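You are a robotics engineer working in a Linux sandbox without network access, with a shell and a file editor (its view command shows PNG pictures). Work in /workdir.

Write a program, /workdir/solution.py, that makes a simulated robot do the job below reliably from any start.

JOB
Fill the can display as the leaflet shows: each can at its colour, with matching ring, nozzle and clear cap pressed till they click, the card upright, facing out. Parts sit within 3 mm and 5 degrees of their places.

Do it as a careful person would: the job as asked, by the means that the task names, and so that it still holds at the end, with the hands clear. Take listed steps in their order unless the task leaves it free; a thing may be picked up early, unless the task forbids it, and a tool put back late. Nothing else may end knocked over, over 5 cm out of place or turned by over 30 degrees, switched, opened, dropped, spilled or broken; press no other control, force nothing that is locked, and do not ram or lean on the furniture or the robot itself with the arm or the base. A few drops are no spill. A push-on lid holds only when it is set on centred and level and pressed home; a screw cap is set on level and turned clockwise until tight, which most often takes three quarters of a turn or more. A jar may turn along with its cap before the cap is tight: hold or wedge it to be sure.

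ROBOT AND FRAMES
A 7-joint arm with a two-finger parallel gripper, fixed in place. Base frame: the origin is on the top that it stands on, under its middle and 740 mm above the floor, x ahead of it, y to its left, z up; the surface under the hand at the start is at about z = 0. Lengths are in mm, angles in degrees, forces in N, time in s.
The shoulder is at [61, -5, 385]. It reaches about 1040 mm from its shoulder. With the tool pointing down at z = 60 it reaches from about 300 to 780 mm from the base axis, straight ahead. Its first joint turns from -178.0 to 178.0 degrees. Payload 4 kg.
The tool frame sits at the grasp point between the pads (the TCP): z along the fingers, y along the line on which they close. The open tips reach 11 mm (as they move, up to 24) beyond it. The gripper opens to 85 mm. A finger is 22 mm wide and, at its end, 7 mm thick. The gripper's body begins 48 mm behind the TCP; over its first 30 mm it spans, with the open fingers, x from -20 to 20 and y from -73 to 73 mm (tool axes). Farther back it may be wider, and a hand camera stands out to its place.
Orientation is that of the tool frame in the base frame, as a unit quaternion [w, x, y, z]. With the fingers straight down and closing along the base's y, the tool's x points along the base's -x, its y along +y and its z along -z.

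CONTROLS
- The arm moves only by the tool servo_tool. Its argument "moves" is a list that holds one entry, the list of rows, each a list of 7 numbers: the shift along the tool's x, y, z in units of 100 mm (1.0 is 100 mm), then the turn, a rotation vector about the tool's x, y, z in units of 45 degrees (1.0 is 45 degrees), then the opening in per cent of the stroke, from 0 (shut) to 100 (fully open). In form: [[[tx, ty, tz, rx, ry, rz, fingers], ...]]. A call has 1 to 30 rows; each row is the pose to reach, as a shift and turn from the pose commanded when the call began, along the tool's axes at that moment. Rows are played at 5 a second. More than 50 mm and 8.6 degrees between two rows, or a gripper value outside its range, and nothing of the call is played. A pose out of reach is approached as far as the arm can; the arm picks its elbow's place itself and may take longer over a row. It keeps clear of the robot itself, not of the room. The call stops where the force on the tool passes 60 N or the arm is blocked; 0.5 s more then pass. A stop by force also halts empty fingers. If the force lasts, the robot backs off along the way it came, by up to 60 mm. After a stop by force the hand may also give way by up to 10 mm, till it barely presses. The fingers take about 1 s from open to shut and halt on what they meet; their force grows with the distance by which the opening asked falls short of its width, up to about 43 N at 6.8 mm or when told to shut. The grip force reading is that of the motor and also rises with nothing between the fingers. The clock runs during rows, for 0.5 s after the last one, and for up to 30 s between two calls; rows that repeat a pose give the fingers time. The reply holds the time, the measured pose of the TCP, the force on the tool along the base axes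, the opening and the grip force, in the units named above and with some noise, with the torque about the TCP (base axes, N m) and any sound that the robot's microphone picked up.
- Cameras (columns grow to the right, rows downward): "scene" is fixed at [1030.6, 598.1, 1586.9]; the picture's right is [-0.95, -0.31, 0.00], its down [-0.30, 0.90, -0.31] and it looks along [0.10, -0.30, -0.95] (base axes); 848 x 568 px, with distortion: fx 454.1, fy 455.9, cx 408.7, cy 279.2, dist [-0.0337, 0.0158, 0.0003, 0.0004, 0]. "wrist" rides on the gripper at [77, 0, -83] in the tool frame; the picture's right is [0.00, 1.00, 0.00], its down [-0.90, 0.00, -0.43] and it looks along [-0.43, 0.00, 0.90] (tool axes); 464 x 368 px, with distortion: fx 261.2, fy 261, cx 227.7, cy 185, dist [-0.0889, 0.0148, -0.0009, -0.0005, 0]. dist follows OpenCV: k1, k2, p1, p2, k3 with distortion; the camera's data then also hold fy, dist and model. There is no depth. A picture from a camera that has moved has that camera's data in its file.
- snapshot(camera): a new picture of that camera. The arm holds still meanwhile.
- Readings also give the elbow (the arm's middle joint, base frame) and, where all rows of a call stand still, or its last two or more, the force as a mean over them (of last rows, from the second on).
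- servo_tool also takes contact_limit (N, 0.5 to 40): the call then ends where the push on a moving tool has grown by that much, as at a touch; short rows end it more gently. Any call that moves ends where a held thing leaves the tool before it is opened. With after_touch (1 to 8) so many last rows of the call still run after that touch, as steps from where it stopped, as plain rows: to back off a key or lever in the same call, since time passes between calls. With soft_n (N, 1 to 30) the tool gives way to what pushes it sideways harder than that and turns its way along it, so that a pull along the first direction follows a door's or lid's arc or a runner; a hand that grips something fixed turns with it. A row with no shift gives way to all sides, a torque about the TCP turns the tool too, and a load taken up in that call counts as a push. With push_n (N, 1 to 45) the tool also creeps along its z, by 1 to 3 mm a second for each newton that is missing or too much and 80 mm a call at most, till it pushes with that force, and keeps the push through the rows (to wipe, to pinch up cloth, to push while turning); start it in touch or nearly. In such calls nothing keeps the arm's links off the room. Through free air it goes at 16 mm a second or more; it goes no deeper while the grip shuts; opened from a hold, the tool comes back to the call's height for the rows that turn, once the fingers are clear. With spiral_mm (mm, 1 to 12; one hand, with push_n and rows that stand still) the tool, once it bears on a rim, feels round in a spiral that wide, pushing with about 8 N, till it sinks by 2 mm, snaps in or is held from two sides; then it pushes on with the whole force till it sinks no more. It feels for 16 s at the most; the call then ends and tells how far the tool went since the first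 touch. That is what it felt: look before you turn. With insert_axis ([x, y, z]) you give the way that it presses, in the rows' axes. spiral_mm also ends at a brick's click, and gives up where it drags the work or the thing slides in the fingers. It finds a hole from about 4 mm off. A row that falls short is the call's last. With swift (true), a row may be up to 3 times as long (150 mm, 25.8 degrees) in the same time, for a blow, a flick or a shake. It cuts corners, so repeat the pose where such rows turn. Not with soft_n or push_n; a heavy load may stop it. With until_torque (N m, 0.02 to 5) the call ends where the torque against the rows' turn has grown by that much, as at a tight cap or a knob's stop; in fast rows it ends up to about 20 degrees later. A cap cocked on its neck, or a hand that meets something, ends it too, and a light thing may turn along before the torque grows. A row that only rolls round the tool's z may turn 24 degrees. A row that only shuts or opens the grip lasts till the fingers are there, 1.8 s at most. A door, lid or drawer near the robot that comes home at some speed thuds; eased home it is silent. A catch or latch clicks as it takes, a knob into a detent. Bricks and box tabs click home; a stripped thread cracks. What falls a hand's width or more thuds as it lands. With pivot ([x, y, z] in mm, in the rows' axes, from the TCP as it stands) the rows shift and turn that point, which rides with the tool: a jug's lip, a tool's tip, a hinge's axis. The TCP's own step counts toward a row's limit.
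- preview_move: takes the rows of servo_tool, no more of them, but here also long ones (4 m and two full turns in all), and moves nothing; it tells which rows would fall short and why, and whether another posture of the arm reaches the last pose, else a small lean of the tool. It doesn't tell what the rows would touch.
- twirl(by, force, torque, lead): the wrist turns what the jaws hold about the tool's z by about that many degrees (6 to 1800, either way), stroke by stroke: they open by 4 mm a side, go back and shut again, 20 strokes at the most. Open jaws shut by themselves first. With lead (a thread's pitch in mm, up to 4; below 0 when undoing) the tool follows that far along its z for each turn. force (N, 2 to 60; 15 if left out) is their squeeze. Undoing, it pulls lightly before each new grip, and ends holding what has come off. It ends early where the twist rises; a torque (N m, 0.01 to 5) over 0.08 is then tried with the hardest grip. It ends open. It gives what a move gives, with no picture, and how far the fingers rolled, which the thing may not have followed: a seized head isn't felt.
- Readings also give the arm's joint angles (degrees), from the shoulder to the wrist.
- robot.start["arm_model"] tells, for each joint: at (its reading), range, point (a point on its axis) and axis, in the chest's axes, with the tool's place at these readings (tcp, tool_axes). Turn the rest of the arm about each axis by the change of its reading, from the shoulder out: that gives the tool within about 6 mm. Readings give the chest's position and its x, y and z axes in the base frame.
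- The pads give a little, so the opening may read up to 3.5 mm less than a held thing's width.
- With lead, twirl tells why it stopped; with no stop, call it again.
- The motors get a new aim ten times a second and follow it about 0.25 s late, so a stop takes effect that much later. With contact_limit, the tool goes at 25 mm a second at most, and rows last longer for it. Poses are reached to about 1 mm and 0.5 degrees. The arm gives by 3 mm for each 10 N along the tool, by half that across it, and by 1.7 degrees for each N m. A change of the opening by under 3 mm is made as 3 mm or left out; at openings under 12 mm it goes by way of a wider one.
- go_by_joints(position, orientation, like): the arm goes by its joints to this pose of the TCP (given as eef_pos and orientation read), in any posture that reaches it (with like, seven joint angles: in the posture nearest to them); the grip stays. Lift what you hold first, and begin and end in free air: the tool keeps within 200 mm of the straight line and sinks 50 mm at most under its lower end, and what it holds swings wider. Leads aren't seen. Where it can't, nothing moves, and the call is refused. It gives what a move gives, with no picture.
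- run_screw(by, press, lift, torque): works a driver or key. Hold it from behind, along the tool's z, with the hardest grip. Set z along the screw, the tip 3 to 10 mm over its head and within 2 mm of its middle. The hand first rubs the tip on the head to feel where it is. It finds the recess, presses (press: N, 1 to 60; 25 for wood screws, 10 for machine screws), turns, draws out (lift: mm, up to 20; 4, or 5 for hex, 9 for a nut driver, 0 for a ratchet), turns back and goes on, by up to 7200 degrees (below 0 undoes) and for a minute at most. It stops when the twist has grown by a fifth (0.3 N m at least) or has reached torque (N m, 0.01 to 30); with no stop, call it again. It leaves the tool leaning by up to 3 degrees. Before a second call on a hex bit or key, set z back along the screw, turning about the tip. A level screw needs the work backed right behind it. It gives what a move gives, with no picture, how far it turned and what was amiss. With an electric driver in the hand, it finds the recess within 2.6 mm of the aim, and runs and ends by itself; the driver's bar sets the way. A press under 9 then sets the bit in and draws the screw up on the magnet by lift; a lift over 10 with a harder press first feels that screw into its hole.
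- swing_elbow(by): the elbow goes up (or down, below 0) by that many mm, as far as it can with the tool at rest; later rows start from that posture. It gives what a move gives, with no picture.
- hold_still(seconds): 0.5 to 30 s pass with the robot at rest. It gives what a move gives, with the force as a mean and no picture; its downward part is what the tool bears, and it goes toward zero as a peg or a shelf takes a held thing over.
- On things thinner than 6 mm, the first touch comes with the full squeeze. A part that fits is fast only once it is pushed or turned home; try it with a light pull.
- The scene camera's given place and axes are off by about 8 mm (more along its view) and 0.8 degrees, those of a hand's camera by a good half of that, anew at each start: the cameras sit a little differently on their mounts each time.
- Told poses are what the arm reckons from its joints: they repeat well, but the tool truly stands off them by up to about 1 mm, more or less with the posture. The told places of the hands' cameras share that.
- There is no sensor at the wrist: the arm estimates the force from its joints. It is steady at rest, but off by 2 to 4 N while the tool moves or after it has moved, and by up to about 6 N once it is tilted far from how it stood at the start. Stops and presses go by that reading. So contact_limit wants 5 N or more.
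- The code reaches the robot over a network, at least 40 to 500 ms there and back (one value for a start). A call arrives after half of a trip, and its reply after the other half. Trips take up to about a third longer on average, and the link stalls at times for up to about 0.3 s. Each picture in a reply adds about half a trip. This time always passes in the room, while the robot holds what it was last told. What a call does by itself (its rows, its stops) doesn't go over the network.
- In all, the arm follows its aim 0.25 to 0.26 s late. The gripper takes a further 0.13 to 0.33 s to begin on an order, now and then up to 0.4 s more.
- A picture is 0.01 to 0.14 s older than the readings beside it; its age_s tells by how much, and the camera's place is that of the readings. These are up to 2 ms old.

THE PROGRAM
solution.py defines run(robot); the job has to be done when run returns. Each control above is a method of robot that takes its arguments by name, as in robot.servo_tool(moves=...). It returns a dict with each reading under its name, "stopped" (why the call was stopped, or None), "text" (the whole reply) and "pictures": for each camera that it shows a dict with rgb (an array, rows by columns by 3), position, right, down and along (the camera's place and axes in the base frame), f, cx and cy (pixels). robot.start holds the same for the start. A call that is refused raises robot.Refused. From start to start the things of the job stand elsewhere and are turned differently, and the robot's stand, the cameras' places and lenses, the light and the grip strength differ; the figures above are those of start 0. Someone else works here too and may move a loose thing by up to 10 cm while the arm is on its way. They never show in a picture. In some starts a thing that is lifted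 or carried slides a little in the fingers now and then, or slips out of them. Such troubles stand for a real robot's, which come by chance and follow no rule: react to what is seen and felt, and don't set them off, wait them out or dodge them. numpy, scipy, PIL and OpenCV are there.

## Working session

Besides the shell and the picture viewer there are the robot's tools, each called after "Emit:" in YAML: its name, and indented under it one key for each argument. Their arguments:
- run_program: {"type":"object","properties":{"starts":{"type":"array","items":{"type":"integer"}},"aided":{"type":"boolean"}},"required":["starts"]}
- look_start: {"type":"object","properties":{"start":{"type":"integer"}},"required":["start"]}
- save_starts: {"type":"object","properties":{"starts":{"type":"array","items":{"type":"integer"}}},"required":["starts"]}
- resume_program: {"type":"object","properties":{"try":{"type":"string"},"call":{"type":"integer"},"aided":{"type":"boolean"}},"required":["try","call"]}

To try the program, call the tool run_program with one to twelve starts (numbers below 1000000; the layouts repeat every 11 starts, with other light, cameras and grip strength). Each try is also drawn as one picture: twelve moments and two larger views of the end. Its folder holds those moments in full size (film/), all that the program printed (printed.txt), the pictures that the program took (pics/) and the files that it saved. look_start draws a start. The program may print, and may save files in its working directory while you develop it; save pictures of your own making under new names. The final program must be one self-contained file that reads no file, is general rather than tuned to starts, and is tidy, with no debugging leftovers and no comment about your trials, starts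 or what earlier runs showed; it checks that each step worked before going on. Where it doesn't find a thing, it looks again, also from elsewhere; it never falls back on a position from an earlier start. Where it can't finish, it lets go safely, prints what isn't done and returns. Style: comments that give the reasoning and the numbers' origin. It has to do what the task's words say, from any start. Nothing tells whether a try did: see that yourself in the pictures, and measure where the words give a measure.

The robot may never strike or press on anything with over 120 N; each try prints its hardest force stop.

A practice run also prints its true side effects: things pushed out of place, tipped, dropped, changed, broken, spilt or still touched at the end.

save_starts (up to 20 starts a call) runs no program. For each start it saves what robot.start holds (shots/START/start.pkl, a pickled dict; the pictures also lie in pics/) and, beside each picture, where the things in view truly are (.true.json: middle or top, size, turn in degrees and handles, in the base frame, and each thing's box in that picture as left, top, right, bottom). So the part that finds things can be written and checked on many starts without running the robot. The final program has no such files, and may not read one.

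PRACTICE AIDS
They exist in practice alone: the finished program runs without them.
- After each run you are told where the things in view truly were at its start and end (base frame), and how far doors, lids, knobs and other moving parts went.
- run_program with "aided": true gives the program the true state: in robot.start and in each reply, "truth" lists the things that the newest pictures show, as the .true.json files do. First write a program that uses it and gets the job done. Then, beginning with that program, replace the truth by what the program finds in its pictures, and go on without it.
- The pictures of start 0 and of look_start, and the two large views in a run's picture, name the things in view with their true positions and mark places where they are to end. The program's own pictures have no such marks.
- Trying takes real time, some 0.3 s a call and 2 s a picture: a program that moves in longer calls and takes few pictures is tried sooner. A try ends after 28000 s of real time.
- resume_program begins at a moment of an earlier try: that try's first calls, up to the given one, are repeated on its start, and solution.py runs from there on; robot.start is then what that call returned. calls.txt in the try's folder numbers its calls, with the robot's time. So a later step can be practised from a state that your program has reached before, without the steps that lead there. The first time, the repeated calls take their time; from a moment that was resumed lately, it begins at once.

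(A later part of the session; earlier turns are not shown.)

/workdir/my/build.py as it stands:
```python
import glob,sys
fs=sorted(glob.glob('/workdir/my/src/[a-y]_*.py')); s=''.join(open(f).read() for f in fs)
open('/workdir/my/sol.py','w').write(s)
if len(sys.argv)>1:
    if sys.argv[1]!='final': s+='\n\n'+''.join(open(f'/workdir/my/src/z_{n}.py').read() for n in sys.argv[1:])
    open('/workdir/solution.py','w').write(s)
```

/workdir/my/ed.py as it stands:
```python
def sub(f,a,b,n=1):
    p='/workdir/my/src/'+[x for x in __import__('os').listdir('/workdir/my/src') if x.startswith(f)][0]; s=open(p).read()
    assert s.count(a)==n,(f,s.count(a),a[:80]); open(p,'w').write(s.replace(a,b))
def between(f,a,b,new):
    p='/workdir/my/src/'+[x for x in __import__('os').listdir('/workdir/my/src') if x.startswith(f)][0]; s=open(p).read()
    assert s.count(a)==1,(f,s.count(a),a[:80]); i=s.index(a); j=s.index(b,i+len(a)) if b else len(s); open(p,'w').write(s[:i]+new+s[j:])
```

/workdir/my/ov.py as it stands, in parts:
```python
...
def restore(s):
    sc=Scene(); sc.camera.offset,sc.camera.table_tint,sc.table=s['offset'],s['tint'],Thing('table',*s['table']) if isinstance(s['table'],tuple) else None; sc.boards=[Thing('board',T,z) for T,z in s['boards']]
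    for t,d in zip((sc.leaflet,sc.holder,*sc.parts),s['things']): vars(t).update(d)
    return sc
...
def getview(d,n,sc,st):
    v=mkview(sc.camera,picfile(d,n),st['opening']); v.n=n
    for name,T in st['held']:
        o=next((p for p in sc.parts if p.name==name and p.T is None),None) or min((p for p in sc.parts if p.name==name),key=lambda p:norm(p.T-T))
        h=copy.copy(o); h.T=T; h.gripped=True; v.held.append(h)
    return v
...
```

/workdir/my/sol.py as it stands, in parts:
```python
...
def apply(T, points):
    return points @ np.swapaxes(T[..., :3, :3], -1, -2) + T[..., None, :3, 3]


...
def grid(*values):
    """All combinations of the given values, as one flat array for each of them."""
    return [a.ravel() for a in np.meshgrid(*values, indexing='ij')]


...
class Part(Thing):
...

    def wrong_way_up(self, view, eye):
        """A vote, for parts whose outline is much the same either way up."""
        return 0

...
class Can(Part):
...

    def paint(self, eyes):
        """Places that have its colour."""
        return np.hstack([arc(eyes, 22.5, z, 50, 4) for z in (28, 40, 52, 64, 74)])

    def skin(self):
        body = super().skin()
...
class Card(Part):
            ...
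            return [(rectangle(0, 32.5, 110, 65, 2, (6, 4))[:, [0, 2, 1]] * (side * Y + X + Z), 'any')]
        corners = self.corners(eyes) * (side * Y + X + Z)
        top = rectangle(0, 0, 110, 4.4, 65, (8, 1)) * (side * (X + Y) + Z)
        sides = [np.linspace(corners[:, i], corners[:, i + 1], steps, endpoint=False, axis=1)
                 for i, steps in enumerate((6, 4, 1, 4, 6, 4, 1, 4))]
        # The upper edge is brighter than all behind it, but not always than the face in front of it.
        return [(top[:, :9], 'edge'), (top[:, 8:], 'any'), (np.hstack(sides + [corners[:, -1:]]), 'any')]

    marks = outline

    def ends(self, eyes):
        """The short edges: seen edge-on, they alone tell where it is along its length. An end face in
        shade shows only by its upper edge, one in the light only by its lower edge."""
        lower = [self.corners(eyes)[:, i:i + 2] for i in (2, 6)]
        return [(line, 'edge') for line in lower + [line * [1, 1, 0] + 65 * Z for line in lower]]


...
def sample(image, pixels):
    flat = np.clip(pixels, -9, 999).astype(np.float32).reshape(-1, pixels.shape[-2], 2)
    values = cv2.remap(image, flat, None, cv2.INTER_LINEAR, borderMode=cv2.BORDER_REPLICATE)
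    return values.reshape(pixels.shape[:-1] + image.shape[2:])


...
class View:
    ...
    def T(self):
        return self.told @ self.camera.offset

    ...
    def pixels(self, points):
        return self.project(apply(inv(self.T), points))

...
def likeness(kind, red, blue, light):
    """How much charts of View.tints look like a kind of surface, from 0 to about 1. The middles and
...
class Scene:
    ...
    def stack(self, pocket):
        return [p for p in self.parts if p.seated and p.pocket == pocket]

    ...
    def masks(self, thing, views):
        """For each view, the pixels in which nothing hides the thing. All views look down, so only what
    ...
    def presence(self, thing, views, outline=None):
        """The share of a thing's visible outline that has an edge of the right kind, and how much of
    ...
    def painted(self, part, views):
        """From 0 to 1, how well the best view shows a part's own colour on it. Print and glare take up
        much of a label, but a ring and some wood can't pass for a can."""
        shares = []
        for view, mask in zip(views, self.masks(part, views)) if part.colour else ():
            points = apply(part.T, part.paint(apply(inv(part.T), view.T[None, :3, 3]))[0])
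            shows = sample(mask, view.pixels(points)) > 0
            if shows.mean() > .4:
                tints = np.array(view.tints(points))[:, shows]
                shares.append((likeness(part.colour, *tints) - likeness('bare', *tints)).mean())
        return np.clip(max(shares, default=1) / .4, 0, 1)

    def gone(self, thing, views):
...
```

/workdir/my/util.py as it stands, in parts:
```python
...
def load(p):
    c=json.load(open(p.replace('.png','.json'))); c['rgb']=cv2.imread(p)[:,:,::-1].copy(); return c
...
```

```bash
cd /workdir/my; cat lg.sh; grep -v ' \. \| pic ' ../runs/033_start35/log.txt | cut -c1-190 | head -120
```

```text
#!/bin/bash
# lg.sh RUN FROM TO [all]  : compact log
f=$(ls -d /workdir/runs/$1* | head -1)/log.txt
awk -v a=$2 -v b=$3 '$1>=a && $1<=b' $f | sed -E 's/^ *([0-9]+) +([0-9]+)\.[0-9] c *[0-9]+ +/\1 /; s/  +/ /g; s/\[ /[/g; s/ \]/]/g' | { if [ "$4" = all ]; then grep -v " cand \| pic "; else grep -v "^[0-9]* \. \| pic \| cand "; fi; } | cut -c1-${W:-200}
 925 1462.7 c   2  #### PART card None
 925 1462.7 c   2  > pick card
 926 1463.7 c   2   > inspect card
 934 1477.3 c   3       cand card [  4. 291.  32.] t0 s1121 p0.50 v4.0
 934 1477.3 c   3       cand card [ 30. 316.  33.] t0 s1136 p0.50 v4.0
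 934 1477.3 c   3       cand card [  5. 291.  32.] t0 s1127 p0.50 v4.0
 934 1477.3 c   3       cand card [ 13. 284.  33.] t0 s849 p0.44 v4.0
 934 1477.3 c   4       cand card [ 99. 384.  32.] t0 s968 p0.32 v4.0
 934 1477.3 c   4       cand card [-24. 260.  33.] t0 s622 p0.66 v2.0
 934 1477.3 c   4       cand card [ 30. 316.  32.] t0 s1135 p0.50 v4.0
 934 1477.3 c   4    find ['card None']
 934 1477.3 c   4    > search card
 940 1489.9 c   5        cand card [301. 237.  40.] t0 s547 p0.32 v1.7
 940 1489.9 c   5        cand card [152. 371.  33.] t0 s638 p0.38 v3.0
 940 1489.9 c   5        cand card [ 96. 382.  33.] t0 s628 p0.38 v3.0
 940 1489.9 c   5        cand card [175. 460.  33.] t0 s670 p0.38 v2.8
 940 1489.9 c   5     find ['card None']
 944 1495.4 c   6        cand card [-57. 291.  32.] t0 s624 p0.49 v3.7
 944 1495.4 c   6        cand card [ 64. 299.   2.] t85 s449 p0.40 v4.0
 944 1495.4 c   6        cand card [321. 206.   7.] t91 s672 p0.68 v2.0
 944 1495.4 c   7        cand card [395. 280.   9.] t92 s489 p0.65 v1.5
 944 1495.4 c   7        cand card [218. 518.  33.] t0 s340 p0.44 v2.0
 944 1495.4 c   7        cand card [-51. 275.  33.] t0 s466 p0.62 v1.8
 944 1495.4 c   7     find ['card None']
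 949 1504.3 c   8        cand card [-30. 258.  32.] t0 s882 p0.65 v3.0
 949 1504.3 c   8        cand card [  9. 295.  33.] t0 s930 p0.45 v4.0
 949 1504.3 c   8        cand card [  9. 295.  33.] t0 s928 p0.46 v4.0
 949 1504.3 c   8        cand card [-14. 232.  32.] t0 s649 p0.56 v2.9
 949 1504.3 c   9        cand card [321. 206.   7.] t90 s923 p0.68 v3.0
 949 1504.3 c   9        cand card [320. 206.   8.] t93 s1203 p0.78 v2.7
 949 1504.3 c   9        cand card [395. 279.   9.] t93 s486 p0.65 v1.5
 949 1504.3 c   9        cand card [228. 513.  32.] t0 s499 p0.43 v3.0
 949 1504.3 c   9        cand card [175. 460.  33.] t0 s739 p0.41 v3.5
 949 1504.3 c   9     find ['card [320.4 205.7   7.7] t93 y-46 ERR [-184.6 -114.3   -2.3] tilt 93/90 dyaw-77.9']
 958 1521.8 c  10   = card [321.  208.1  10. ] t90 y-46 ERR [-184.  -111.9    0. ] tilt 90/90 dyaw-77.9 pres [0.5, 0.49, 0.64, 0.49]
 958 1521.8 c  10   > drag_card
 962 1532.2 c  10    !! TROUBLE the card is no longer where it was
 962 1532.2 c  10  > pick card
 963 1534.5 c  10   > inspect card
 971 1548.1 c  11   = card [321.2 208.1  10. ] t90 y-45 ERR [-183.8 -111.9    0. ] tilt 90/90 dyaw-77.4 pres [0.55, 0.5, 0.62, 0.46]
 971 1548.1 c  11   > drag_card
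 975 1558.6 c  11    place card [326.2 207.5  10. ] t90 y-45 ERR [-178.8 -112.5    0. ] tilt 90/90 dyaw-77.2 pres 0.56 1.00
 981 1575.6 c  11   > inspect card
 990 1592.2 c  12       cand card [670.  36.  33.] t0 s149 p0.57 v0.6
 990 1592.2 c  12       cand card [759.  90.  33.] t0 s232 p0.76 v0.4
 990 1592.2 c  12       cand card [689.  83.  32.] t0 s517 p0.67 v0.8
 990 1592.2 c  13       cand card [810. -76.  10.] t92 s172 p0.83 v1.1
 990 1592.2 c  13       cand card [1109. -378.   32.] t0 s147 p0.83 v0.6
 990 1592.2 c  13       cand card [689. 262.  33.] t0 s1776 p0.42 v3.5
 990 1592.2 c  13       cand card [678. 213.  32.] t0 s1486 p0.32 v3.7
 990 1592.2 c  13    find ['card None']
 990 1592.2 c  13    > search card
 996 1605.0 c  14        cand card [715. 297.  10.] t89 s1741 p1.00 v2.6
 996 1605.0 c  14        cand card [ 742. -131.    9.] t90 s216 p0.88 v0.8
 996 1605.0 c  14        cand card [136. 374.   1.] t86 s112 p0.46 v1.6
 996 1605.0 c  14        cand card [806. 121.  -0.] t87 s292 p0.60 v1.4
 996 1605.0 c  15     find ['card None']
1000 1615.7 c  15        cand card [672.   9.  33.] t0 s237 p0.31 v1.9
1000 1615.7 c  16        cand card [715.  58.  33.] t0 s838 p0.58 v1.8
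1000 1615.7 c  16        cand card [ 981. -170.   32.] t0 s311 p0.69 v1.1
1000 1615.7 c  16        cand card [ 845. -253.   40.] t0 s199 p0.73 v1.1
1000 1615.7 c  16        cand card [ 739. -165.   10.] t89 s211 p0.87 v1.0
1000 1615.7 c  16        cand card [131. 366.   2.] t85 s123 p0.48 v2.0
1000 1615.7 c  16        cand card [715. 297.  10.] t90 s2547 p1.00 v3.6
1000 1615.7 c  16     find ['card None']
1004 1622.9 c  17        cand card [657.  39.  33.] t0 s519 p0.58 v1.4
1004 1622.9 c  18        cand card [ 981. -170.   33.] t0 s311 p0.69 v1.1
1004 1622.9 c  18        cand card [ 819. -269.   41.] t0 s293 p0.66 v1.7
1004 1622.9 c  18        cand card [ 950. -547.   32.] t0 s169 p0.61 v1.2
1004 1622.9 c  18        cand card [ 724. -135.   41.] t0 s142 p0.55 v0.9
1004 1622.9 c  18        cand card [ 21. 114.   3.] t94 s62 p0.60 v2.0
1004 1622.9 c  18     find ['card None']
1008 1631.7 c  19        cand card [684.  43.  32.] t0 s504 p0.55 v1.4
1008 1631.7 c  19        cand card [640.  60.  32.] t0 s130 p0.63 v0.5
1008 1631.7 c  20        cand card [ 804. -111.    9.] t92 s572 p0.80 v1.6
1008 1631.7 c  20        cand card [ 738. -168.    9.] t90 s683 p0.77 v2.2
1008 1631.7 c  20        cand card [ 827. -259.   41.] t0 s200 p0.77 v0.8
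1008 1631.7 c  20        cand card [ 68. 372.  33.] t0 s341 p0.83 v1.5
1008 1631.7 c  20        cand card [195. 481.  33.] t0 s189 p0.59 v1.0
1008 1631.7 c  20     find ['card [ 738.2 -167.6   10. ] t90 y-47 ERR [  23.2 -465.6   -0. ] tilt 90/90 dyaw-63.1']
1016 1650.7 c  21   = card [ 736.4 -167.9   10. ] t90 y-49 ERR [  21.4 -465.9    0. ] tilt 90/90 dyaw-65.3 pres [0.68, 0.34, 0.4, 0.66]
1016 1650.7 c  21   display True holder [654.9  69.4  15. ] t0 y23 ERR [-1.1  0.4  0. ] tilt 0/0 dyaw-0.4 pres 0.00 0.00 []
1016 1650.7 c  21   > drag_card
1019 1666.7 c  22    place card [ 736.8 -170.5   10. ] t90 y-49 ERR [  21.8 -468.5    0. ] tilt 90/90 dyaw-64.8 pres 0.82 1.00
1024 1679.1 c  22   > inspect card
1032 1696.3 c  22   = card [ 660.5 -121.3   10. ] t90 y-62 ERR [ -54.5 -419.3   -0. ] tilt 90/90 dyaw-77.8 pres [0.52, 0.69, 0.61, 0.51]
1032 1696.3 c  23   > find_again holder
1032 1696.3 c  23    > search_holder
1038 1711.5 c  24   display False holder [655.9  67.6  15. ] t0 y23 ERR [-0.1 -1.4 -0. ] tilt 0/0 dyaw-0.4 pres 0.92 0.22 []
1038 1711.5 c  24   > drag_card
1042 1720.9 c  24    place card [ 661.6 -123.    10. ] t90 y-61 ERR [ -53.4 -421.    -0. ] tilt 90/90 dyaw-76.7 pres 0.65 1.00
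1047 1732.1 c  24   > inspect card
1058 1751.7 c  26       cand card [816.  -8.  41.] t0 s629 p0.62 v1.3
1058 1751.7 c  26       cand card [832. -15.  40.] t0 s570 p0.62 v1.0
1058 1751.7 c  26       cand card [790. -35.  11.] t93 s665 p0.88 v1.8
1058 1751.7 c  26    find ['card [792.9 -33.2  10. ] t90 y-78 ERR [  77.9 -331.2    0. ] tilt 90/90 dyaw-93.8']
1068 1775.8 c  27   = card [800.9 -29.    7.3] t89 y-71 ERR [  85.9 -327.    -2.7] tilt 89/90 dyaw-87.0 pres [0.63, 0.62, 0.61, 0.61]
1068 1775.8 c  27   display True holder [655.9  68.3  15. ] t0 y23 ERR [-0.1 -0.7 -0. ] tilt 0/0 dyaw-0.1 pres 1.00 0.25 []
1068 1775.8 c  27   > drag_card
1071 1781.5 c  27    place card [799.2 -28.4   7.3] t89 y-71 ERR [  84.2 -326.4   -2.7] tilt 89/90 dyaw-87.4 pres 0.58 1.00
1077 1795.0 c  27   > inspect card
1081 1801.5 c  28       cand card [599. -55.  32.] t0 s1107 p0.39 v2.0
1081 1801.5 c  28       cand card [664. -92.  33.] t0 s837 p0.33 v2.0
1081 1801.5 c  28       cand card [684. -44.  32.] t0 s783 p0.36 v2.0
1081 1801.5 c  28    find ['card None']
1081 1801.5 c  28    > search card
1087 1815.1 c  29        cand card [ 646. -158.   32.] t0 s789 p0.51 v3.0
1087 1815.1 c  29        cand card [ 634. -136.   32.] t0 s747 p0.50 v3.0
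1087 1815.1 c  30        cand card [731. -79.  41.] t0 s882 p0.44 v3.0
1087 1815.1 c  30        cand card [718. -59.  32.] t0 s903 p0.51 v3.0
1087 1815.1 c  30        cand card [867. -88.  40.] t0 s407 p0.42 v1.6
1087 1815.1 c  30     find ['card None']
1091 1824.3 c  31        cand card [813.  10.  41.] t0 s569 p0.56 v1.7
1091 1824.3 c  31        cand card [618. -94.   6.] t91 s889 p0.67 v4.0
1091 1824.3 c  31        cand card [ 708. -118.   12.] t96 s1133 p0.73 v3.9
1091 1824.3 c  31        cand card [181. 457.  -1.] t72 s179 p1.00 v1.8
1091 1824.3 c  31        cand card [711. -49.  33.] t0 s1220 p0.50 v4.0
1091 1824.3 c  32        cand card [638.  -0.  32.] t0 s1278 p0.49 v3.3
1091 1824.3 c  32     find ['card None']
1095 1835.9 c  32        cand card [916.  62.  33.] t0 s372 p0.52 v1.4
```

```bash
cd /workdir/my; ./lg.sh 033 971 996 all | head -40; python ov.py 033 928,930,932,934,949,952,954,956,958,975,994,996 4
```

```text
971 = card [321.2 208.1 10.] t90 y-45 ERR [-183.8 -111.9 0.] tilt 90/90 dyaw-77.4 pres [0.55, 0.5, 0.62, 0.46]
971 > drag_card
972 . servo 2 [324.4 206.2 113.2] F [0.6 -1.4 0.4] op 20.3 g 0.0 q 
973 . go_by [332.7 215.7 139.6] F [1.9 -0.5 0.9] op 20.3 g 0.1 q [36 52 0 90 -4 73 -3] 
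974 . go_by [332.9 215. 89.4] F [0.3 0.2 2.9] op 20.3 g 0.1 q [36 58 0 90 -4 68 -3] 
975 place card [326.2 207.5 10.] t90 y-45 ERR [-178.8 -112.5 0.] tilt 90/90 dyaw-77.2 pres 0.56 1.00
976 . servo 4 [333. 215.1 49.6] F [-0.6 -0.9 0.5] op 20.3 g 0.1 q 
977 . servo 11 T [333.5 215.4 34.2] F [0.9 1.7 1.4] op 20.3 g 0.0 q stopped in row 7: the force on the tool changed by as much as was asked; the commanded pose now lies on the row's line, as far along
978 . servo 20 [457.8 202.1 34.6] F [-4.3 0.4 12.3] op 20.0 g 1.1 q 
979 . servo 25 [604.1 188.1 33.2] F [-1.6 0.6 6.2] op 20.0 g 0.4 q 
980 . servo 4 [602.7 186.7 88.4] F [0.2 0.5 -1.2] op 19.7 g 0.0 q 
981 . servo 2 [602.6 186.7 88.] F [0.3 0.5 -1.2] op 85.3 g 0.2 q 
981 > inspect card
982 . go_by [616.2 207.9 104.7] F [-0.6 -2.8 -0.6] op 85.3 g 0.1 q [28 67 -1 52 15 75 41] 
984 . go_by [592.7 198.1 105.5] F [0.6 0.6 0.] op 85.3 g 0.1 q [29 50 -1 94 38 30 88] 
986 . go_by [599.6 224.1 128.6] F [0.1 -0.5 0.] op 85.3 g 0.1 q [38 58 0 75 38 59 58] 
988 . go_by [619.6 191. 187.8] F [0. -0.3 -0.3] op 85.3 g 0.1 q [16 51 2 69 -9 63 -70] 
989 . go_by [618.8 190.6 137.6] F [0.9 0.6 2.7] op 85.3 g 0.2 q [16 55 2 71 -10 57 -70] 
990 find ['card None']
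990 > search card
991 . go_by [625.1 132.6 236.4] F [2.4 1.5 0.2] op 85.3 g 0.1 q [10 45 1 70 -8 65 -81] 
993 . go_by [659.9 216.3 236.6] F [1.8 -2.3 -0.5] op 85.3 g 0.1 q [20 60 -2 40 2 87 9] 
995 . go_by [556.8 281.4 217.3] F [1.6 -1.4 1.2] op 85.3 g 0.0 q [40 47 -1 74 23 64 69] 
996 find ['card None']
```

View /workdir/my/a.png

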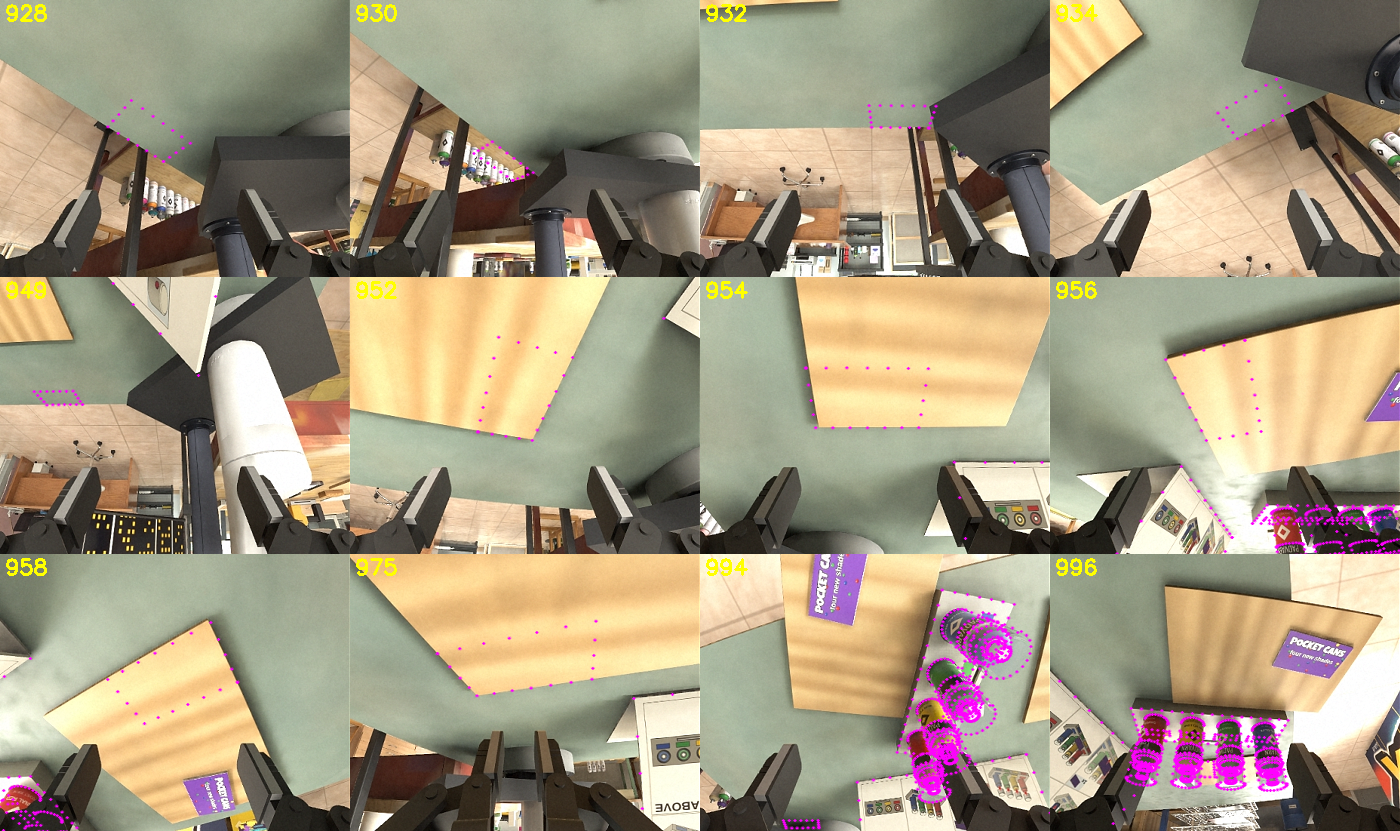

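```bash
cd /workdir/my; cat > e24.py <<'EOF'
from ed import *
sub('e_','''        for view, mask in zip(views, self.masks(part, views)) if part.colour else ():
            points = apply(part.T, part.paint(apply(inv(part.T), view.T[None, :3, 3]))[0])
            shows = sample(mask, view.pixels(points)) > 0
            if shows.mean() > .4:
                tints = np.array(view.tints(points))[:, shows]
                shares.append((likeness(part.colour, *tints) - likeness('bare', *tints)).mean())
''','''        for view, mask in zip(views, self.masks(part, views)):
            points = part.paint(apply(inv(part.T), view.T[None, :3, 3]))
            if points is not None:
                points = apply(part.T, points[0])
                shows = sample(mask, view.pixels(points)) > 0
                if shows.mean() > .4:
                    tints = np.array(view.tints(points))[:, shows]
                    shares.append((likeness(part.colour or 'other', *tints) - likeness('bare', *tints)).mean())
''')
sub('e_','''much of a label, but a ring and some wood can't pass for a can."""''','''much of a label, but a ring and some wood can't pass for a can, nor a board's corner for the card."""''')
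sub('b_','''    def wrong_way_up(self, view, eye):
        """A vote, for''','''    def paint(self, eyes):
        """Places on it whose colour tells it from the table and the boards, if it has any."""

    def wrong_way_up(self, view, eye):
        """A vote, for''')
sub('b_','''    def paint(self, eyes):
        """Places that have its colour."""
''','''    def paint(self, eyes):
''')
sub('b_','''    marks = outline

''','''    marks = outline

    def paint(self, eyes):
        if abs(eyes[0, 1]) > .25 * norm(eyes[0]):
            return np.stack(grid(np.linspace(-45, 45, 7), [0], [28, 42, 56]), -1)[None]

''')
EOF
python e24.py; python build.py debug; cat > t62.py <<'EOF'
from ov import *
for d in sorted(glob.glob('/workdir/runs/020_*')+glob.glob('/workdir/runs/033_*')):
    S=pickle.load(open(d+'/states.pkl','rb')); out=[]
    for n,st in S.items():
        if st['table'] is None or st['tint'] is None: continue
        sc=restore(st)
        if sc.card.T is None: continue
        try: v=getview(d,n,sc,st)
        except Exception as e: continue
        if not v.shows(sc.card.centre,450): continue
        pts=sc.card.paint(apply(inv(sc.card.T),v.T[None,:3,3]))
        if pts is None: continue
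        e=apply(inv(sc.card.T),v.T[None,:3,3])[0]
        out.append('%d%s:%.1f/%.1f'%(n,'b' if e[1]>0 else 'f',sc.painted(sc.card,[v]),sc.presence(sc.card,[v])[0]))
    print(os.path.basename(d),' '.join(out[:40]))
EOF
python t62.py
```

```text
020_start26 45b:1.0/1.0 54b:1.0/1.0 78b:1.0/0.9 81b:1.0/0.9 107b:1.0/0.9 110b:1.0/0.9 114b:1.0/0.9 135b:1.0/0.9 579b:1.0/0.9 595f:0.0/0.0 599f:0.0/0.5 650b:0.0/0.1 728b:0.0/0.1 786f:0.0/0.4 806b:0.0/0.1 820b:0.0/0.1 884b:0.0/0.1 898b:0.0/0.1 900b:1.0/0.8 902b:1.0/0.8 910b:0.0/0.4 912b:0.4/0.3 920b:0.0/0.1 922b:0.0/0.1 933b:1.0/0.7 940b:0.0/0.3 942b:0.0/0.5 946b:0.0/0.2 970b:0.0/0.5 976f:0.0/0.6 978f:0.0/0.7 986b:0.0/0.4 992b:0.0/0.4 994b:0.0/0.0 1013b:1.0/0.7 1020b:0.0/0.3 1022b:0.0/0.5 1026b:0.0/0.2 1050b:0.0/0.5 1058f:0.0/0.7
020_start33 52b:1.0/1.0 77b:1.0/0.9 101b:1.0/0.9
020_start34 
020_start35 41b:1.0/0.9 50b:1.0/0.9 53b:1.0/1.0 73b:1.0/0.7 75b:1.0/0.7 81b:1.0/0.9 95b:1.0/0.9 103b:1.0/0.9 113b:1.0/0.7 220b:1.0/0.9 385b:1.0/0.9 387b:1.0/1.0 410b:1.0/0.9 412b:1.0/0.9 438b:1.0/0.9 444b:1.0/0.9 447b:1.0/0.9 909b:1.0/0.9 946f:0.0/0.4 975b:0.0/0.5 991b:0.5/0.6 1004b:0.0/0.4 1008b:1.0/0.7 1010b:1.0/0.7 1012b:1.0/0.4 1027b:0.0/0.6 1029b:1.0/0.3 1037f:1.0/0.5 1045f:0.0/0.5 1049f:0.3/0.5 1051f:0.0/0.5 1080b:1.0/0.4 1082b:1.0/0.6 1096b:0.0/0.6 1106b:0.0/0.2 1108b:0.0/0.5 1110b:1.0/0.5 1112b:1.0/0.5 1125f:1.0/0.5 1132f:0.0/0.5
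020_start36 47b:1.0/1.0 50b:1.0/0.9 55b:1.0/0.9 104b:1.0/1.0 106b:1.0/0.9 109b:1.0/0.9 130b:1.0/0.9 555b:1.0/1.0 557b:1.0/0.9 572b:1.0/0.9 574b:1.0/0.9 576b:1.0/0.9 600f:1.0/0.8
020_start37 42b:1.0/1.0 52b:1.0/1.0 54b:1.0/1.0 77b:1.0/1.0 80b:1.0/0.9 107b:1.0/0.9 110b:1.0/0.9 114b:1.0/0.9 135b:1.0/0.9 528b:1.0/1.0 577f:1.0/0.8 580f:1.0/0.6 582f:1.0/0.9 586f:1.0/0.3 595f:1.0/0.3 605b:1.0/0.7 626b:1.0/0.6 656b:0.0/0.5 658b:0.0/0.4 670b:1.0/1.0 675f:1.0/0.7 679f:1.0/0.1 688f:1.0/0.6 698b:1.0/0.7 719b:0.0/0.5 751b:0.0/0.6 763b:1.0/1.0 768f:1.0/0.6 781f:1.0/0.4 789b:0.0/0.2 810b:0.8/0.5 812b:0.0/0.4 836f:0.0/0.7 842b:0.0/0.6 844b:0.0/0.4 856b:1.0/1.0 861f:1.0/0.7 884b:1.0/0.7 905b:0.0/0.5 935b:1.0/0.5
020_start38 41b:1.0/0.9 50b:1.0/0.7 52b:1.0/0.9 77b:1.0/0.9 81b:1.0/0.9 84b:1.0/0.9 102b:1.0/0.9 126b:1.0/0.9 467b:1.0/1.0 484b:1.0/0.9 486b:1.0/1.0
020_start39 39b:1.0/0.7 74b:1.0/0.8 76b:1.0/1.0 87b:1.0/0.7 89b:1.0/0.9 94b:1.0/0.7
020_start40 40f:1.0/0.9 54b:1.0/0.9 82b:1.0/1.0 94b:1.0/0.8 96b:1.0/0.8 101b:1.0/0.8 132b:1.0/0.9 487f:1.0/1.0 491b:1.0/1.0 495f:1.0/1.0 581f:1.0/1.0 585b:1.0/0.8 589f:1.0/1.0 675f:1.0/1.0 679b:1.0/1.0 683f:1.0/1.0 769f:1.0/1.0 773b:1.0/1.0 777f:1.0/1.0 863f:1.0/1.0 867b:1.0/0.8 871f:1.0/1.0 957f:1.0/1.0 961b:1.0/1.0 965f:1.0/1.0 1051f:1.0/1.0 1055b:1.0/0.8 1059f:1.0/1.0
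020_start41 36b:1.0/1.0 42b:1.0/0.9 53b:1.0/0.8 80b:1.0/0.8 88b:1.0/0.9 107b:1.0/0.9 110b:1.0/0.9 197b:1.0/0.9 204b:1.0/1.0 207b:1.0/0.9 379f:1.0/0.8 393f:1.0/0.8 609b:1.0/0.9 647f:1.0/0.8
020_start42 52b:1.0/0.9 54b:1.0/0.9 64b:1.0/0.9 81b:1.0/0.9 85b:1.0/0.9 87b:1.0/0.9 111b:1.0/1.0 135b:1.0/0.9 140b:1.0/0.9 672f:1.0/0.6 675f:1.0/0.5 682b:1.0/1.0 688f:0.7/0.4 704b:1.0/0.8 708b:0.0/0.5 716b:0.0/0.5 727f:0.0/0.3 730b:0.0/0.4 732b:0.0/0.4 751f:0.0/0.5 757b:0.0/0.6 761f:0.0/0.5 771b:1.0/0.2 773b:0.0/0.3 782f:0.0/0.1 796b:0.0/0.5 804b:0.0/0.5 815f:0.1/0.3 818b:1.0/0.5 820b:1.0/0.4 831f:0.0/0.5 837f:0.0/0.2 839f:0.0/0.2 845b:0.0/0.6 849f:0.0/0.4 864b:1.0/0.2 876b:0.0/0.4 880b:1.0/0.8 884b:0.0/0.5 903f:0.1/0.3
020_start43 39b:1.0/1.0 41f:1.0/0.9 72b:1.0/0.9 88f:1.0/0.9 90f:1.0/0.9 95f:1.0/0.9 100b:1.0/1.0 159b:1.0/0.9 169b:1.0/0.9 179b:1.0/0.9 189b:1.0/0.9 199b:1.0/0.9
033_start35 928b:0.0/0.4 930b:0.0/0.8 932b:0.0/0.5 934b:0.0/0.4 936b:0.0/0.3 938b:0.0/0.4 940b:0.0/0.4 944b:0.0/0.6 946b:0.0/0.4 952b:0.0/0.6 954b:0.0/0.5 956b:1.0/0.6 958b:0.3/0.5 962b:0.0/0.5 965b:0.7/0.6 967b:0.0/0.5 969b:1.0/0.6 971b:1.0/0.5 975b:0.0/0.6 983b:1.0/1.0 985b:0.0/0.3 987b:0.1/0.3 990b:0.0/0.2 1006b:0.0/0.7 1008b:0.7/0.8 1010b:0.0/0.8 1012b:0.7/0.3 1014b:0.9/0.4 1016b:1.0/0.7 1019b:0.0/0.8 1026b:0.9/0.7 1028b:0.0/0.7 1030b:0.0/0.6 1032b:0.0/0.5 1034b:0.5/0.9 1036b:0.4/0.8 1042b:0.0/0.6 1049b:0.0/0.6 1051b:0.0/0.9 1054b:0.0/0.3
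```

```bash
cd /workdir/my; cat > e25.py <<'EOF'
from ed import *
sub('e_','''        return np.clip(max(shares, default=1) / .4, 0, 1)
''','''        shares = np.clip(np.array(shares or [1]) / .4, 0, 1)
        return shares.max() if part.colour else shares.mean()
''')
between('e_','''        """From 0 to 1, how well the best view shows''','''        shares = []''','''        """From 0 to 1, how well a part's own colour shows on it, so that a ring and some wood can't pass for a
        can, nor a board's corner for the card. Print and glare take up much of a label, so its best view counts."""
''')
EOF
python e25.py; python build.py debug
```

```text
(no output)
```

Emit:
resume_program:
  try: "020_start35"
  call: 925
  aided: true

```text
start 35: the program ran to its end; ended at 2817 s after 638 calls; force stops 0; side effects: none; picture: runs/034_start35/film.png
truly, at the start (base frame, mm): can display holder middle [656.0, 69.0, 15.0], turned 23.0 degrees; red pocket can middle [778.0, -256.0, 71.0], turned 157.0 degrees; yellow pocket can middle [881.0, -172.0, 71.0], turned -45.0 degrees; green pocket can middle [743.0, -153.0, 71.0], turned -139.0 degrees; blue pocket can middle [787.0, -73.0, 71.0], turned -101.0 degrees; display card middle [898.0, -73.0, 41.0], turned 131.0 degrees; red colour ring middle [568.0, 200.0, 6.0], turned 72.0 degrees; spray nozzle middle [526.0, 331.0, 16.0], turned 135.0 degrees; clear overcap middle [453.0, 411.0, 28.0], turned 47.0 degrees; yellow colour ring middle [438.0, 87.0, 11.0], turned -14.0 degrees; spray nozzle middle [458.0, 235.0, 16.0], turned -43.0 degrees; clear overcap middle [356.0, 372.0, 20.0], turned 61.0 degrees; green colour ring middle [595.0, 267.0, 14.0], turned -142.0 degrees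; spray nozzle middle [417.0, 222.0, 16.0], turned 135.0 degrees; clear overcap middle [244.0, 238.0, 23.0], turned 69.0 degrees; blue colour ring middle [479.0, 148.0, 14.0], turned 142.0 degrees
truly, at the end (base frame, mm): can display holder middle [656.0, 69.0, 15.0], turned 23.0 degrees; red pocket can middle [550.0, 43.0, 71.0], turned 154.0 degrees; yellow pocket can middle [616.0, 71.0, 71.0], turned -83.0 degrees; green pocket can middle [683.0, 99.0, 71.0], turned 160.0 degrees; blue pocket can middle [749.0, 127.0, 71.0], turned -86.0 degrees; display card middle [598.0, 196.0, 2.0], turned 29.0 degrees; red colour ring middle [549.0, 43.0, 119.0], turned 147.0 degrees; spray nozzle middle [749.0, 127.0, 134.0], turned 108.0 degrees; clear overcap middle [749.0, 127.0, 129.0], turned 10.0 degrees; yellow colour ring middle [616.0, 71.0, 118.0], turned 51.0 degrees; spray nozzle middle [683.0, 99.0, 134.0], turned -82.0 degrees; clear overcap middle [683.0, 99.0, 128.0], turned 21.0 degrees; green colour ring middle [683.0, 99.0, 119.0], turned -148.0 degrees; spray nozzle middle [616.0, 71.0, 134.0], turned 117.0 degrees; clear overcap middle [616.0, 71.0, 128.0], turned 64.0 degrees; blue colour ring middle [749.0, 127.0, 119.0], turned 125.0 degrees
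truly, parts that move: first print browser page turns from -55 (shut) to 55 (open) degrees: -44 at the start, -44 to -44 on the way, -44 at the end
the hand finds no room to take the card; trying again
the hand finds no room to take the card; trying again
the hand finds no room to take the card; trying again
the hand finds no room to take the card; trying again
the hand finds no room to take the card; trying again
the hand finds no room to take the card; trying again
the hand finds no room to take the card; trying again
Stopped: the card could not be fitted.
Not done: card.
```

```bash
cd /workdir/my; ./lg.sh 034 0 9999 | head -90
```

```text
925 #### PART card None
925 > pick card
926 > inspect card
934 find ['card None']
934 > search card
940 find ['card None']
944 find ['card None']
950 find ['card None']
956 find ['card None']
960 find ['card None']
964 find ['card [505.2 319.3 10.] t90 y31 ERR [0.2 -0.7 0.] tilt 90/90 dyaw-0.6']
968 = card [505.6 319.6 10.] t90 y31 ERR [0.6 -0.4 -0.] tilt 90/90 dyaw-0.7 pres [1.0, 1.0]
968 > drag_card
971 place card [505. 319. 10.] t90 y31 ERR [0. -1. -0.] tilt 90/90 dyaw-0.6 pres 1.00 1.00
977 > inspect card
981 = card [597.4 195.6 2.] t90 y29 ERR [0.4 -1.4 -0.] tilt 90/90 dyaw-0.4 pres [1.0, 1.0]
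981 > find_again holder
981 > search_holder
988 display False holder [655.7 67.7 15.] t0 y23 ERR [-0.3 -1.3 -0.] tilt 0/0 dyaw-0.3 pres 0.06 0.14 []
988 > tip_card_up
992 place card [597.9 196.1 2.] t90 y29 ERR [0.9 -0.9 -0.] tilt 90/90 dyaw-0.0 pres 0.86 1.00
998 > inspect card
1008 find ['card [597.2 195.3 2.] t90 y28 ERR [0.2 -1.7 -0.] tilt 90/90 dyaw-0.5']
1012 = card [597.3 195.5 2.] t90 y28 ERR [0.3 -1.5 -0.] tilt 90/90 dyaw-0.5 pres [1.0, 1.0]
1012 display True holder [655.9 68. 15.] t0 y23 ERR [-0.1 -1. 0.] tilt 0/0 dyaw-0.4 pres -0.03 0.16 []
1012 > tip_card_up
1015 place card [597.9 196.3 2.] t90 y29 ERR [0.9 -0.7 -0.] tilt 90/90 dyaw0.2 pres 0.87 1.00
1021 > inspect card
1026 find ['card [597.2 195.6 2.] t90 y29 ERR [0.2 -1.4 -0.] tilt 90/90 dyaw-0.2']
1031 = card [596.8 195.4 2.] t90 y28 ERR [-0.2 -1.6 -0.] tilt 90/90 dyaw-0.9 pres [1.0, 1.0]
1031 display True holder [656.2 67.7 15.] t0 y23 ERR [0.2 -1.3 0.] tilt 0/0 dyaw-0.3 pres 0.75 0.11 []
1031 > tip_card_up
1034 place card [598. 196. 2.] t90 y28 ERR [1. -1. -0.] tilt 90/90 dyaw-0.5 pres 0.88 1.00
1040 > inspect card
1045 find ['card None']
1045 > search card
1051 find ['card [596.9 195.9 2.] t90 y28 ERR [-0.1 -1.1 -0.] tilt 90/90 dyaw-0.8']
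1055 = card [597.6 195.7 2.] t90 y29 ERR [0.6 -1.3 -0.] tilt 90/90 dyaw-0.3 pres [1.0, 1.0]
1055 display True holder [656. 68. 15.] t0 y23 ERR [-0. -1. 0.] tilt 0/0 dyaw-0.4 pres -0.06 0.10 []
1055 > tip_card_up
1058 place card [597.4 195.6 2.] t90 y29 ERR [0.4 -1.4 0.] tilt 90/90 dyaw-0.0 pres 0.86 1.00
1064 > inspect card
1076 = card [607.2 178.9 2.] t90 y29 ERR [10.2 -18.1 -0.] tilt 90/90 dyaw-0.2 pres [0.68, 0.76, 0.66, 0.63]
1076 display True holder [655.6 67.8 15.] t0 y23 ERR [-0.4 -1.2 0.] tilt 0/0 dyaw-0.5 pres -0.14 0.13 []
1076 > tip_card_up
1080 place card [608.1 179.7 2.] t90 y29 ERR [11.1 -17.3 -0.] tilt 90/90 dyaw0.3 pres 0.62 1.00
1086 > inspect card
1098 find ['card [597.4 195.5 2.] t90 y29 ERR [0.4 -1.5 0.] tilt 90/90 dyaw-0.4']
1103 = card [597.4 195.6 2.] t90 y28 ERR [0.4 -1.4 0.] tilt 90/90 dyaw-0.6 pres [1.0, 1.0]
1103 display True holder [655.7 68.1 15.] t0 y22 ERR [-0.3 -0.9 0.] tilt 0/0 dyaw-0.7 pres -0.01 0.13 []
1103 > tip_card_up
1106 place card [597.5 195.8 2.] t90 y28 ERR [0.5 -1.2 0.] tilt 90/90 dyaw-0.5 pres 0.86 1.00
1112 > inspect card
1122 = card [601.8 188.5 2.] t90 y28 ERR [4.8 -8.5 0.] tilt 90/90 dyaw-0.8 pres [0.74, 0.78, 0.71, 0.72]
1122 display True holder [655.2 67.7 15.] t0 y22 ERR [-0.8 -1.3 0.] tilt 0/0 dyaw-0.5 pres 1.00 0.32 []
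1122 > tip_card_up
1125 place card [603.8 189.6 2.] t90 y28 ERR [6.8 -7.4 0.] tilt 90/90 dyaw-1.4 pres 0.56 1.00
1131 > inspect card
1143 = card [623.5 108.6 32.5] t0 y25 ERR [26.5 -88.4 30.5] tilt 0/90 dyaw-4.0 pres [0.54, 0.78, 0.42, 0.64]
1143 display True holder [655.4 67.8 15.] t0 y23 ERR [-0.6 -1.2 0.] tilt 0/0 dyaw-0.3 pres 1.00 0.13 []
1143 !! TROUBLE the hand finds no room to take the card
1143 > pick card
1144 > inspect card
1154 find ['card [597.4 195.7 2.] t90 y29 ERR [0.4 -1.3 -0.] tilt 90/90 dyaw-0.3']
1158 = card [597.6 195.8 2.] t90 y29 ERR [0.6 -1.2 0.] tilt 90/90 dyaw-0.4 pres [1.0, 1.0]
1158 > tip_card_up
1161 place card [597.9 195.7 2.] t90 y29 ERR [0.9 -1.3 0.] tilt 90/90 dyaw0.2 pres 0.87 1.00
1167 > inspect card
1179 = card [611.9 104.6 32.5] t0 y23 ERR [14.9 -92.4 30.5] tilt 0/90 dyaw-5.8 pres [0.51, 0.71, 0.53, 0.64]
1179 display True holder [655.5 67.8 15.] t0 y23 ERR [-0.5 -1.2 0.] tilt 0/0 dyaw-0.4 pres 1.00 0.18 []
1179 !! TROUBLE the hand finds no room to take the card
1179 > pick card
1180 > inspect card
1191 find ['card [597.7 195.8 2.] t90 y28 ERR [0.7 -1.2 0.] tilt 90/90 dyaw-0.5']
1195 = card [597.4 195.5 2.] t90 y28 ERR [0.4 -1.5 -0.] tilt 90/90 dyaw-0.6 pres [1.0, 1.0]
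1195 > tip_card_up
1198 place card [598.3 196.2 2.] t90 y29 ERR [1.3 -0.8 -0.] tilt 90/90 dyaw-0.2 pres 0.88 1.00
1204 > inspect card
1216 find ['card [597.4 195.6 2.] t90 y29 ERR [0.4 -1.4 -0.] tilt 90/90 dyaw-0.4']
1221 = card [597.4 195.6 2.] t90 y29 ERR [0.4 -1.4 0.] tilt 90/90 dyaw-0.3 pres [1.0, 1.0]
1221 display True holder [655.7 68.1 15.] t0 y22 ERR [-0.3 -0.9 0.] tilt 0/0 dyaw-0.6 pres -0.07 0.13 []
1221 > tip_card_up
1224 place card [598.1 196.3 2.] t90 y29 ERR [1.1 -0.7 0.] tilt 90/90 dyaw0.0 pres 0.87 1.00
1230 > inspect card
1241 find ['card [597.6 195.5 2.] t90 y28 ERR [0.6 -1.5 0.] tilt 90/90 dyaw-0.6']
1245 = card [597.5 195.6 2.] t90 y28 ERR [0.5 -1.4 0.] tilt 90/90 dyaw-0.5 pres [1.0, 1.0]
1245 display True holder [655.9 68. 15.] t0 y22 ERR [-0.1 -1. 0.] tilt 0/0 dyaw-0.5 pres 0.77 0.10 []
1245 > tip_card_up
1248 place card [598. 196.2 2.] t90 y29 ERR [1. -0.8 0.] tilt 90/90 dyaw0.1 pres 0.86 1.00
1254 > inspect card
```

```bash
cd /workdir/my; ./lg.sh 034 968 1000 all | head -50; python ov.py 034 966,968,979,981,992,1000,1012,1072,1076,1139,1141,1143 4
```

```text
968 = card [505.6 319.6 10.] t90 y31 ERR [0.6 -0.4 -0.] tilt 90/90 dyaw-0.7 pres [1.0, 1.0]
968 > drag_card
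969 . servo 2 [505.2 316.2 115.7] F [1.9 -0.4 1.] op 20.0 g 0.0 q 
970 . go_by [512.7 323.2 92.4] F [3.2 0.4 -0.6] op 20.0 g 0.1 q [35 68 1 52 -3 80 -4] 
971 place card [505. 319. 10.] t90 y31 ERR [0. -1. -0.] tilt 90/90 dyaw-0.6 pres 1.00 1.00
972 . servo 4 [512.7 323.5 52.8] F [2.3 0.2 0.2] op 20.0 g 0.1 q 
973 . servo 11 T [513.4 323.7 38.9] F [2.2 -0.1 1.7] op 20.0 g 0.2 q stopped in row 7: the force on the tool changed by as much as was asked; the commanded pose now lies on the row's line, as far alon
974 . servo 20 [580.5 226.3 37.2] F [0.6 -0.2 8.5] op 20.0 g 0.0 q 
975 . servo 11 [605.9 187.8 29.3] F [0.2 -1.1 5.5] op 20.0 g 0.1 q 
976 . servo 4 [605.5 188.3 87.3] F [0.6 -0.6 -0.4] op 20.0 g 0.1 q 
977 . servo 2 [605.5 188.3 87.] F [0.7 -0.5 -0.4] op 84.7 g 0.0 q 
977 > inspect card
978 . go_by [610. 208.2 105.4] F [0.4 -0.3 -0.5] op 84.7 g 0.1 q [28 66 -1 55 16 74 40] 
980 . go_by [587.7 198. 105.6] F [0.7 -1.2 0.4] op 84.7 g 0.1 q [29 50 -2 95 39 30 87] 
981 = card [597.4 195.6 2.] t90 y29 ERR [0.4 -1.4 -0.] tilt 90/90 dyaw-0.4 pres [1.0, 1.0]
981 > find_again holder
981 > search_holder
982 . go_by [589.3 197.3 226.3] F [1.4 -1. 0.1] op 84.7 g 0.1 q [29 38 -1 91 27 43 102] 
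983 . go_by [641.4 122.5 249.3] F [0.5 0.3 -0.1] op 84.7 g 0.0 q [16 46 1 66 7 68 87] 
985 . go_by [710.8 53. 249.4] F [0.4 -0.2 -0.2] op 84.7 g 0.0 q [4 63 2 31 -4 93 -18] 
987 . go_by [627.4 -36.7 230.5] F [2.2 0.2 0.9] op 84.7 g 0.0 q [-14 44 1 78 -24 60 -78] 
988 display False holder [655.7 67.7 15.] t0 y23 ERR [-0.3 -1.3 -0.] tilt 0/0 dyaw-0.3 pres 0.06 0.14 []
988 > tip_card_up
989 . servo 2 [627.5 -36.8 230.3] F [2.2 0.2 0.9] op 49.9 g 0.1 q 
990 . go_by [574.5 250.7 283.7] F [1.2 0.3 -0.7] op 49.9 g 0.0 q [25 41 -1 69 1 70 90] 
991 . go_by [573.9 250.8 82.6] F [1.2 0.8 1.7] op 49.9 g 0.0 q [25 57 -1 79 1 44 90] 
992 place card [597.9 196.1 2.] t90 y29 ERR [0.9 -0.9 -0.] tilt 90/90 dyaw-0.0 pres 0.86 1.00
993 . servo 4 [574.3 251. 43.1] F [1.8 0.5 -0.1] op 49.9 g 0.0 q 
994 . servo 11 T [574.9 251.2 29.2] F [0.4 -0.8 1.8] op 49.9 g 0.4 q stopped in row 6: the force on the tool changed by as much as was asked; the commanded pose now lies on the row's line, as far alon
995 . servo 20 [609.4 179.5 41.5] F [0. 1.7 -1.1] op 49.9 g 0.1 q 
996 . servo 18 [630.4 130.5 85.8] F [-0.5 1.6 0.2] op 49.9 g 0.0 q 
997 . servo 4 [626. 139.3 125.9] F [1.1 -0.4 -1.1] op 49.9 g 0.1 q 
998 . servo 2 [626.1 139.3 126.] F [1.1 -0.4 -1.2] op 84.7 g 0.0 q 
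998 > inspect card
999 . go_by [590.4 185.3 160.7] F [1.7 -1.8 -0.1] op 84.7 g 0.0 q [36 52 0 83 40 56 58] Traceback (most recent call last):
  File "/workdir/my/ov.py", line 25, in <module>
    st=S[n]; sc=restore(st); v=getview(d,n,sc,st)
       ~^^^
KeyError: 1139
```

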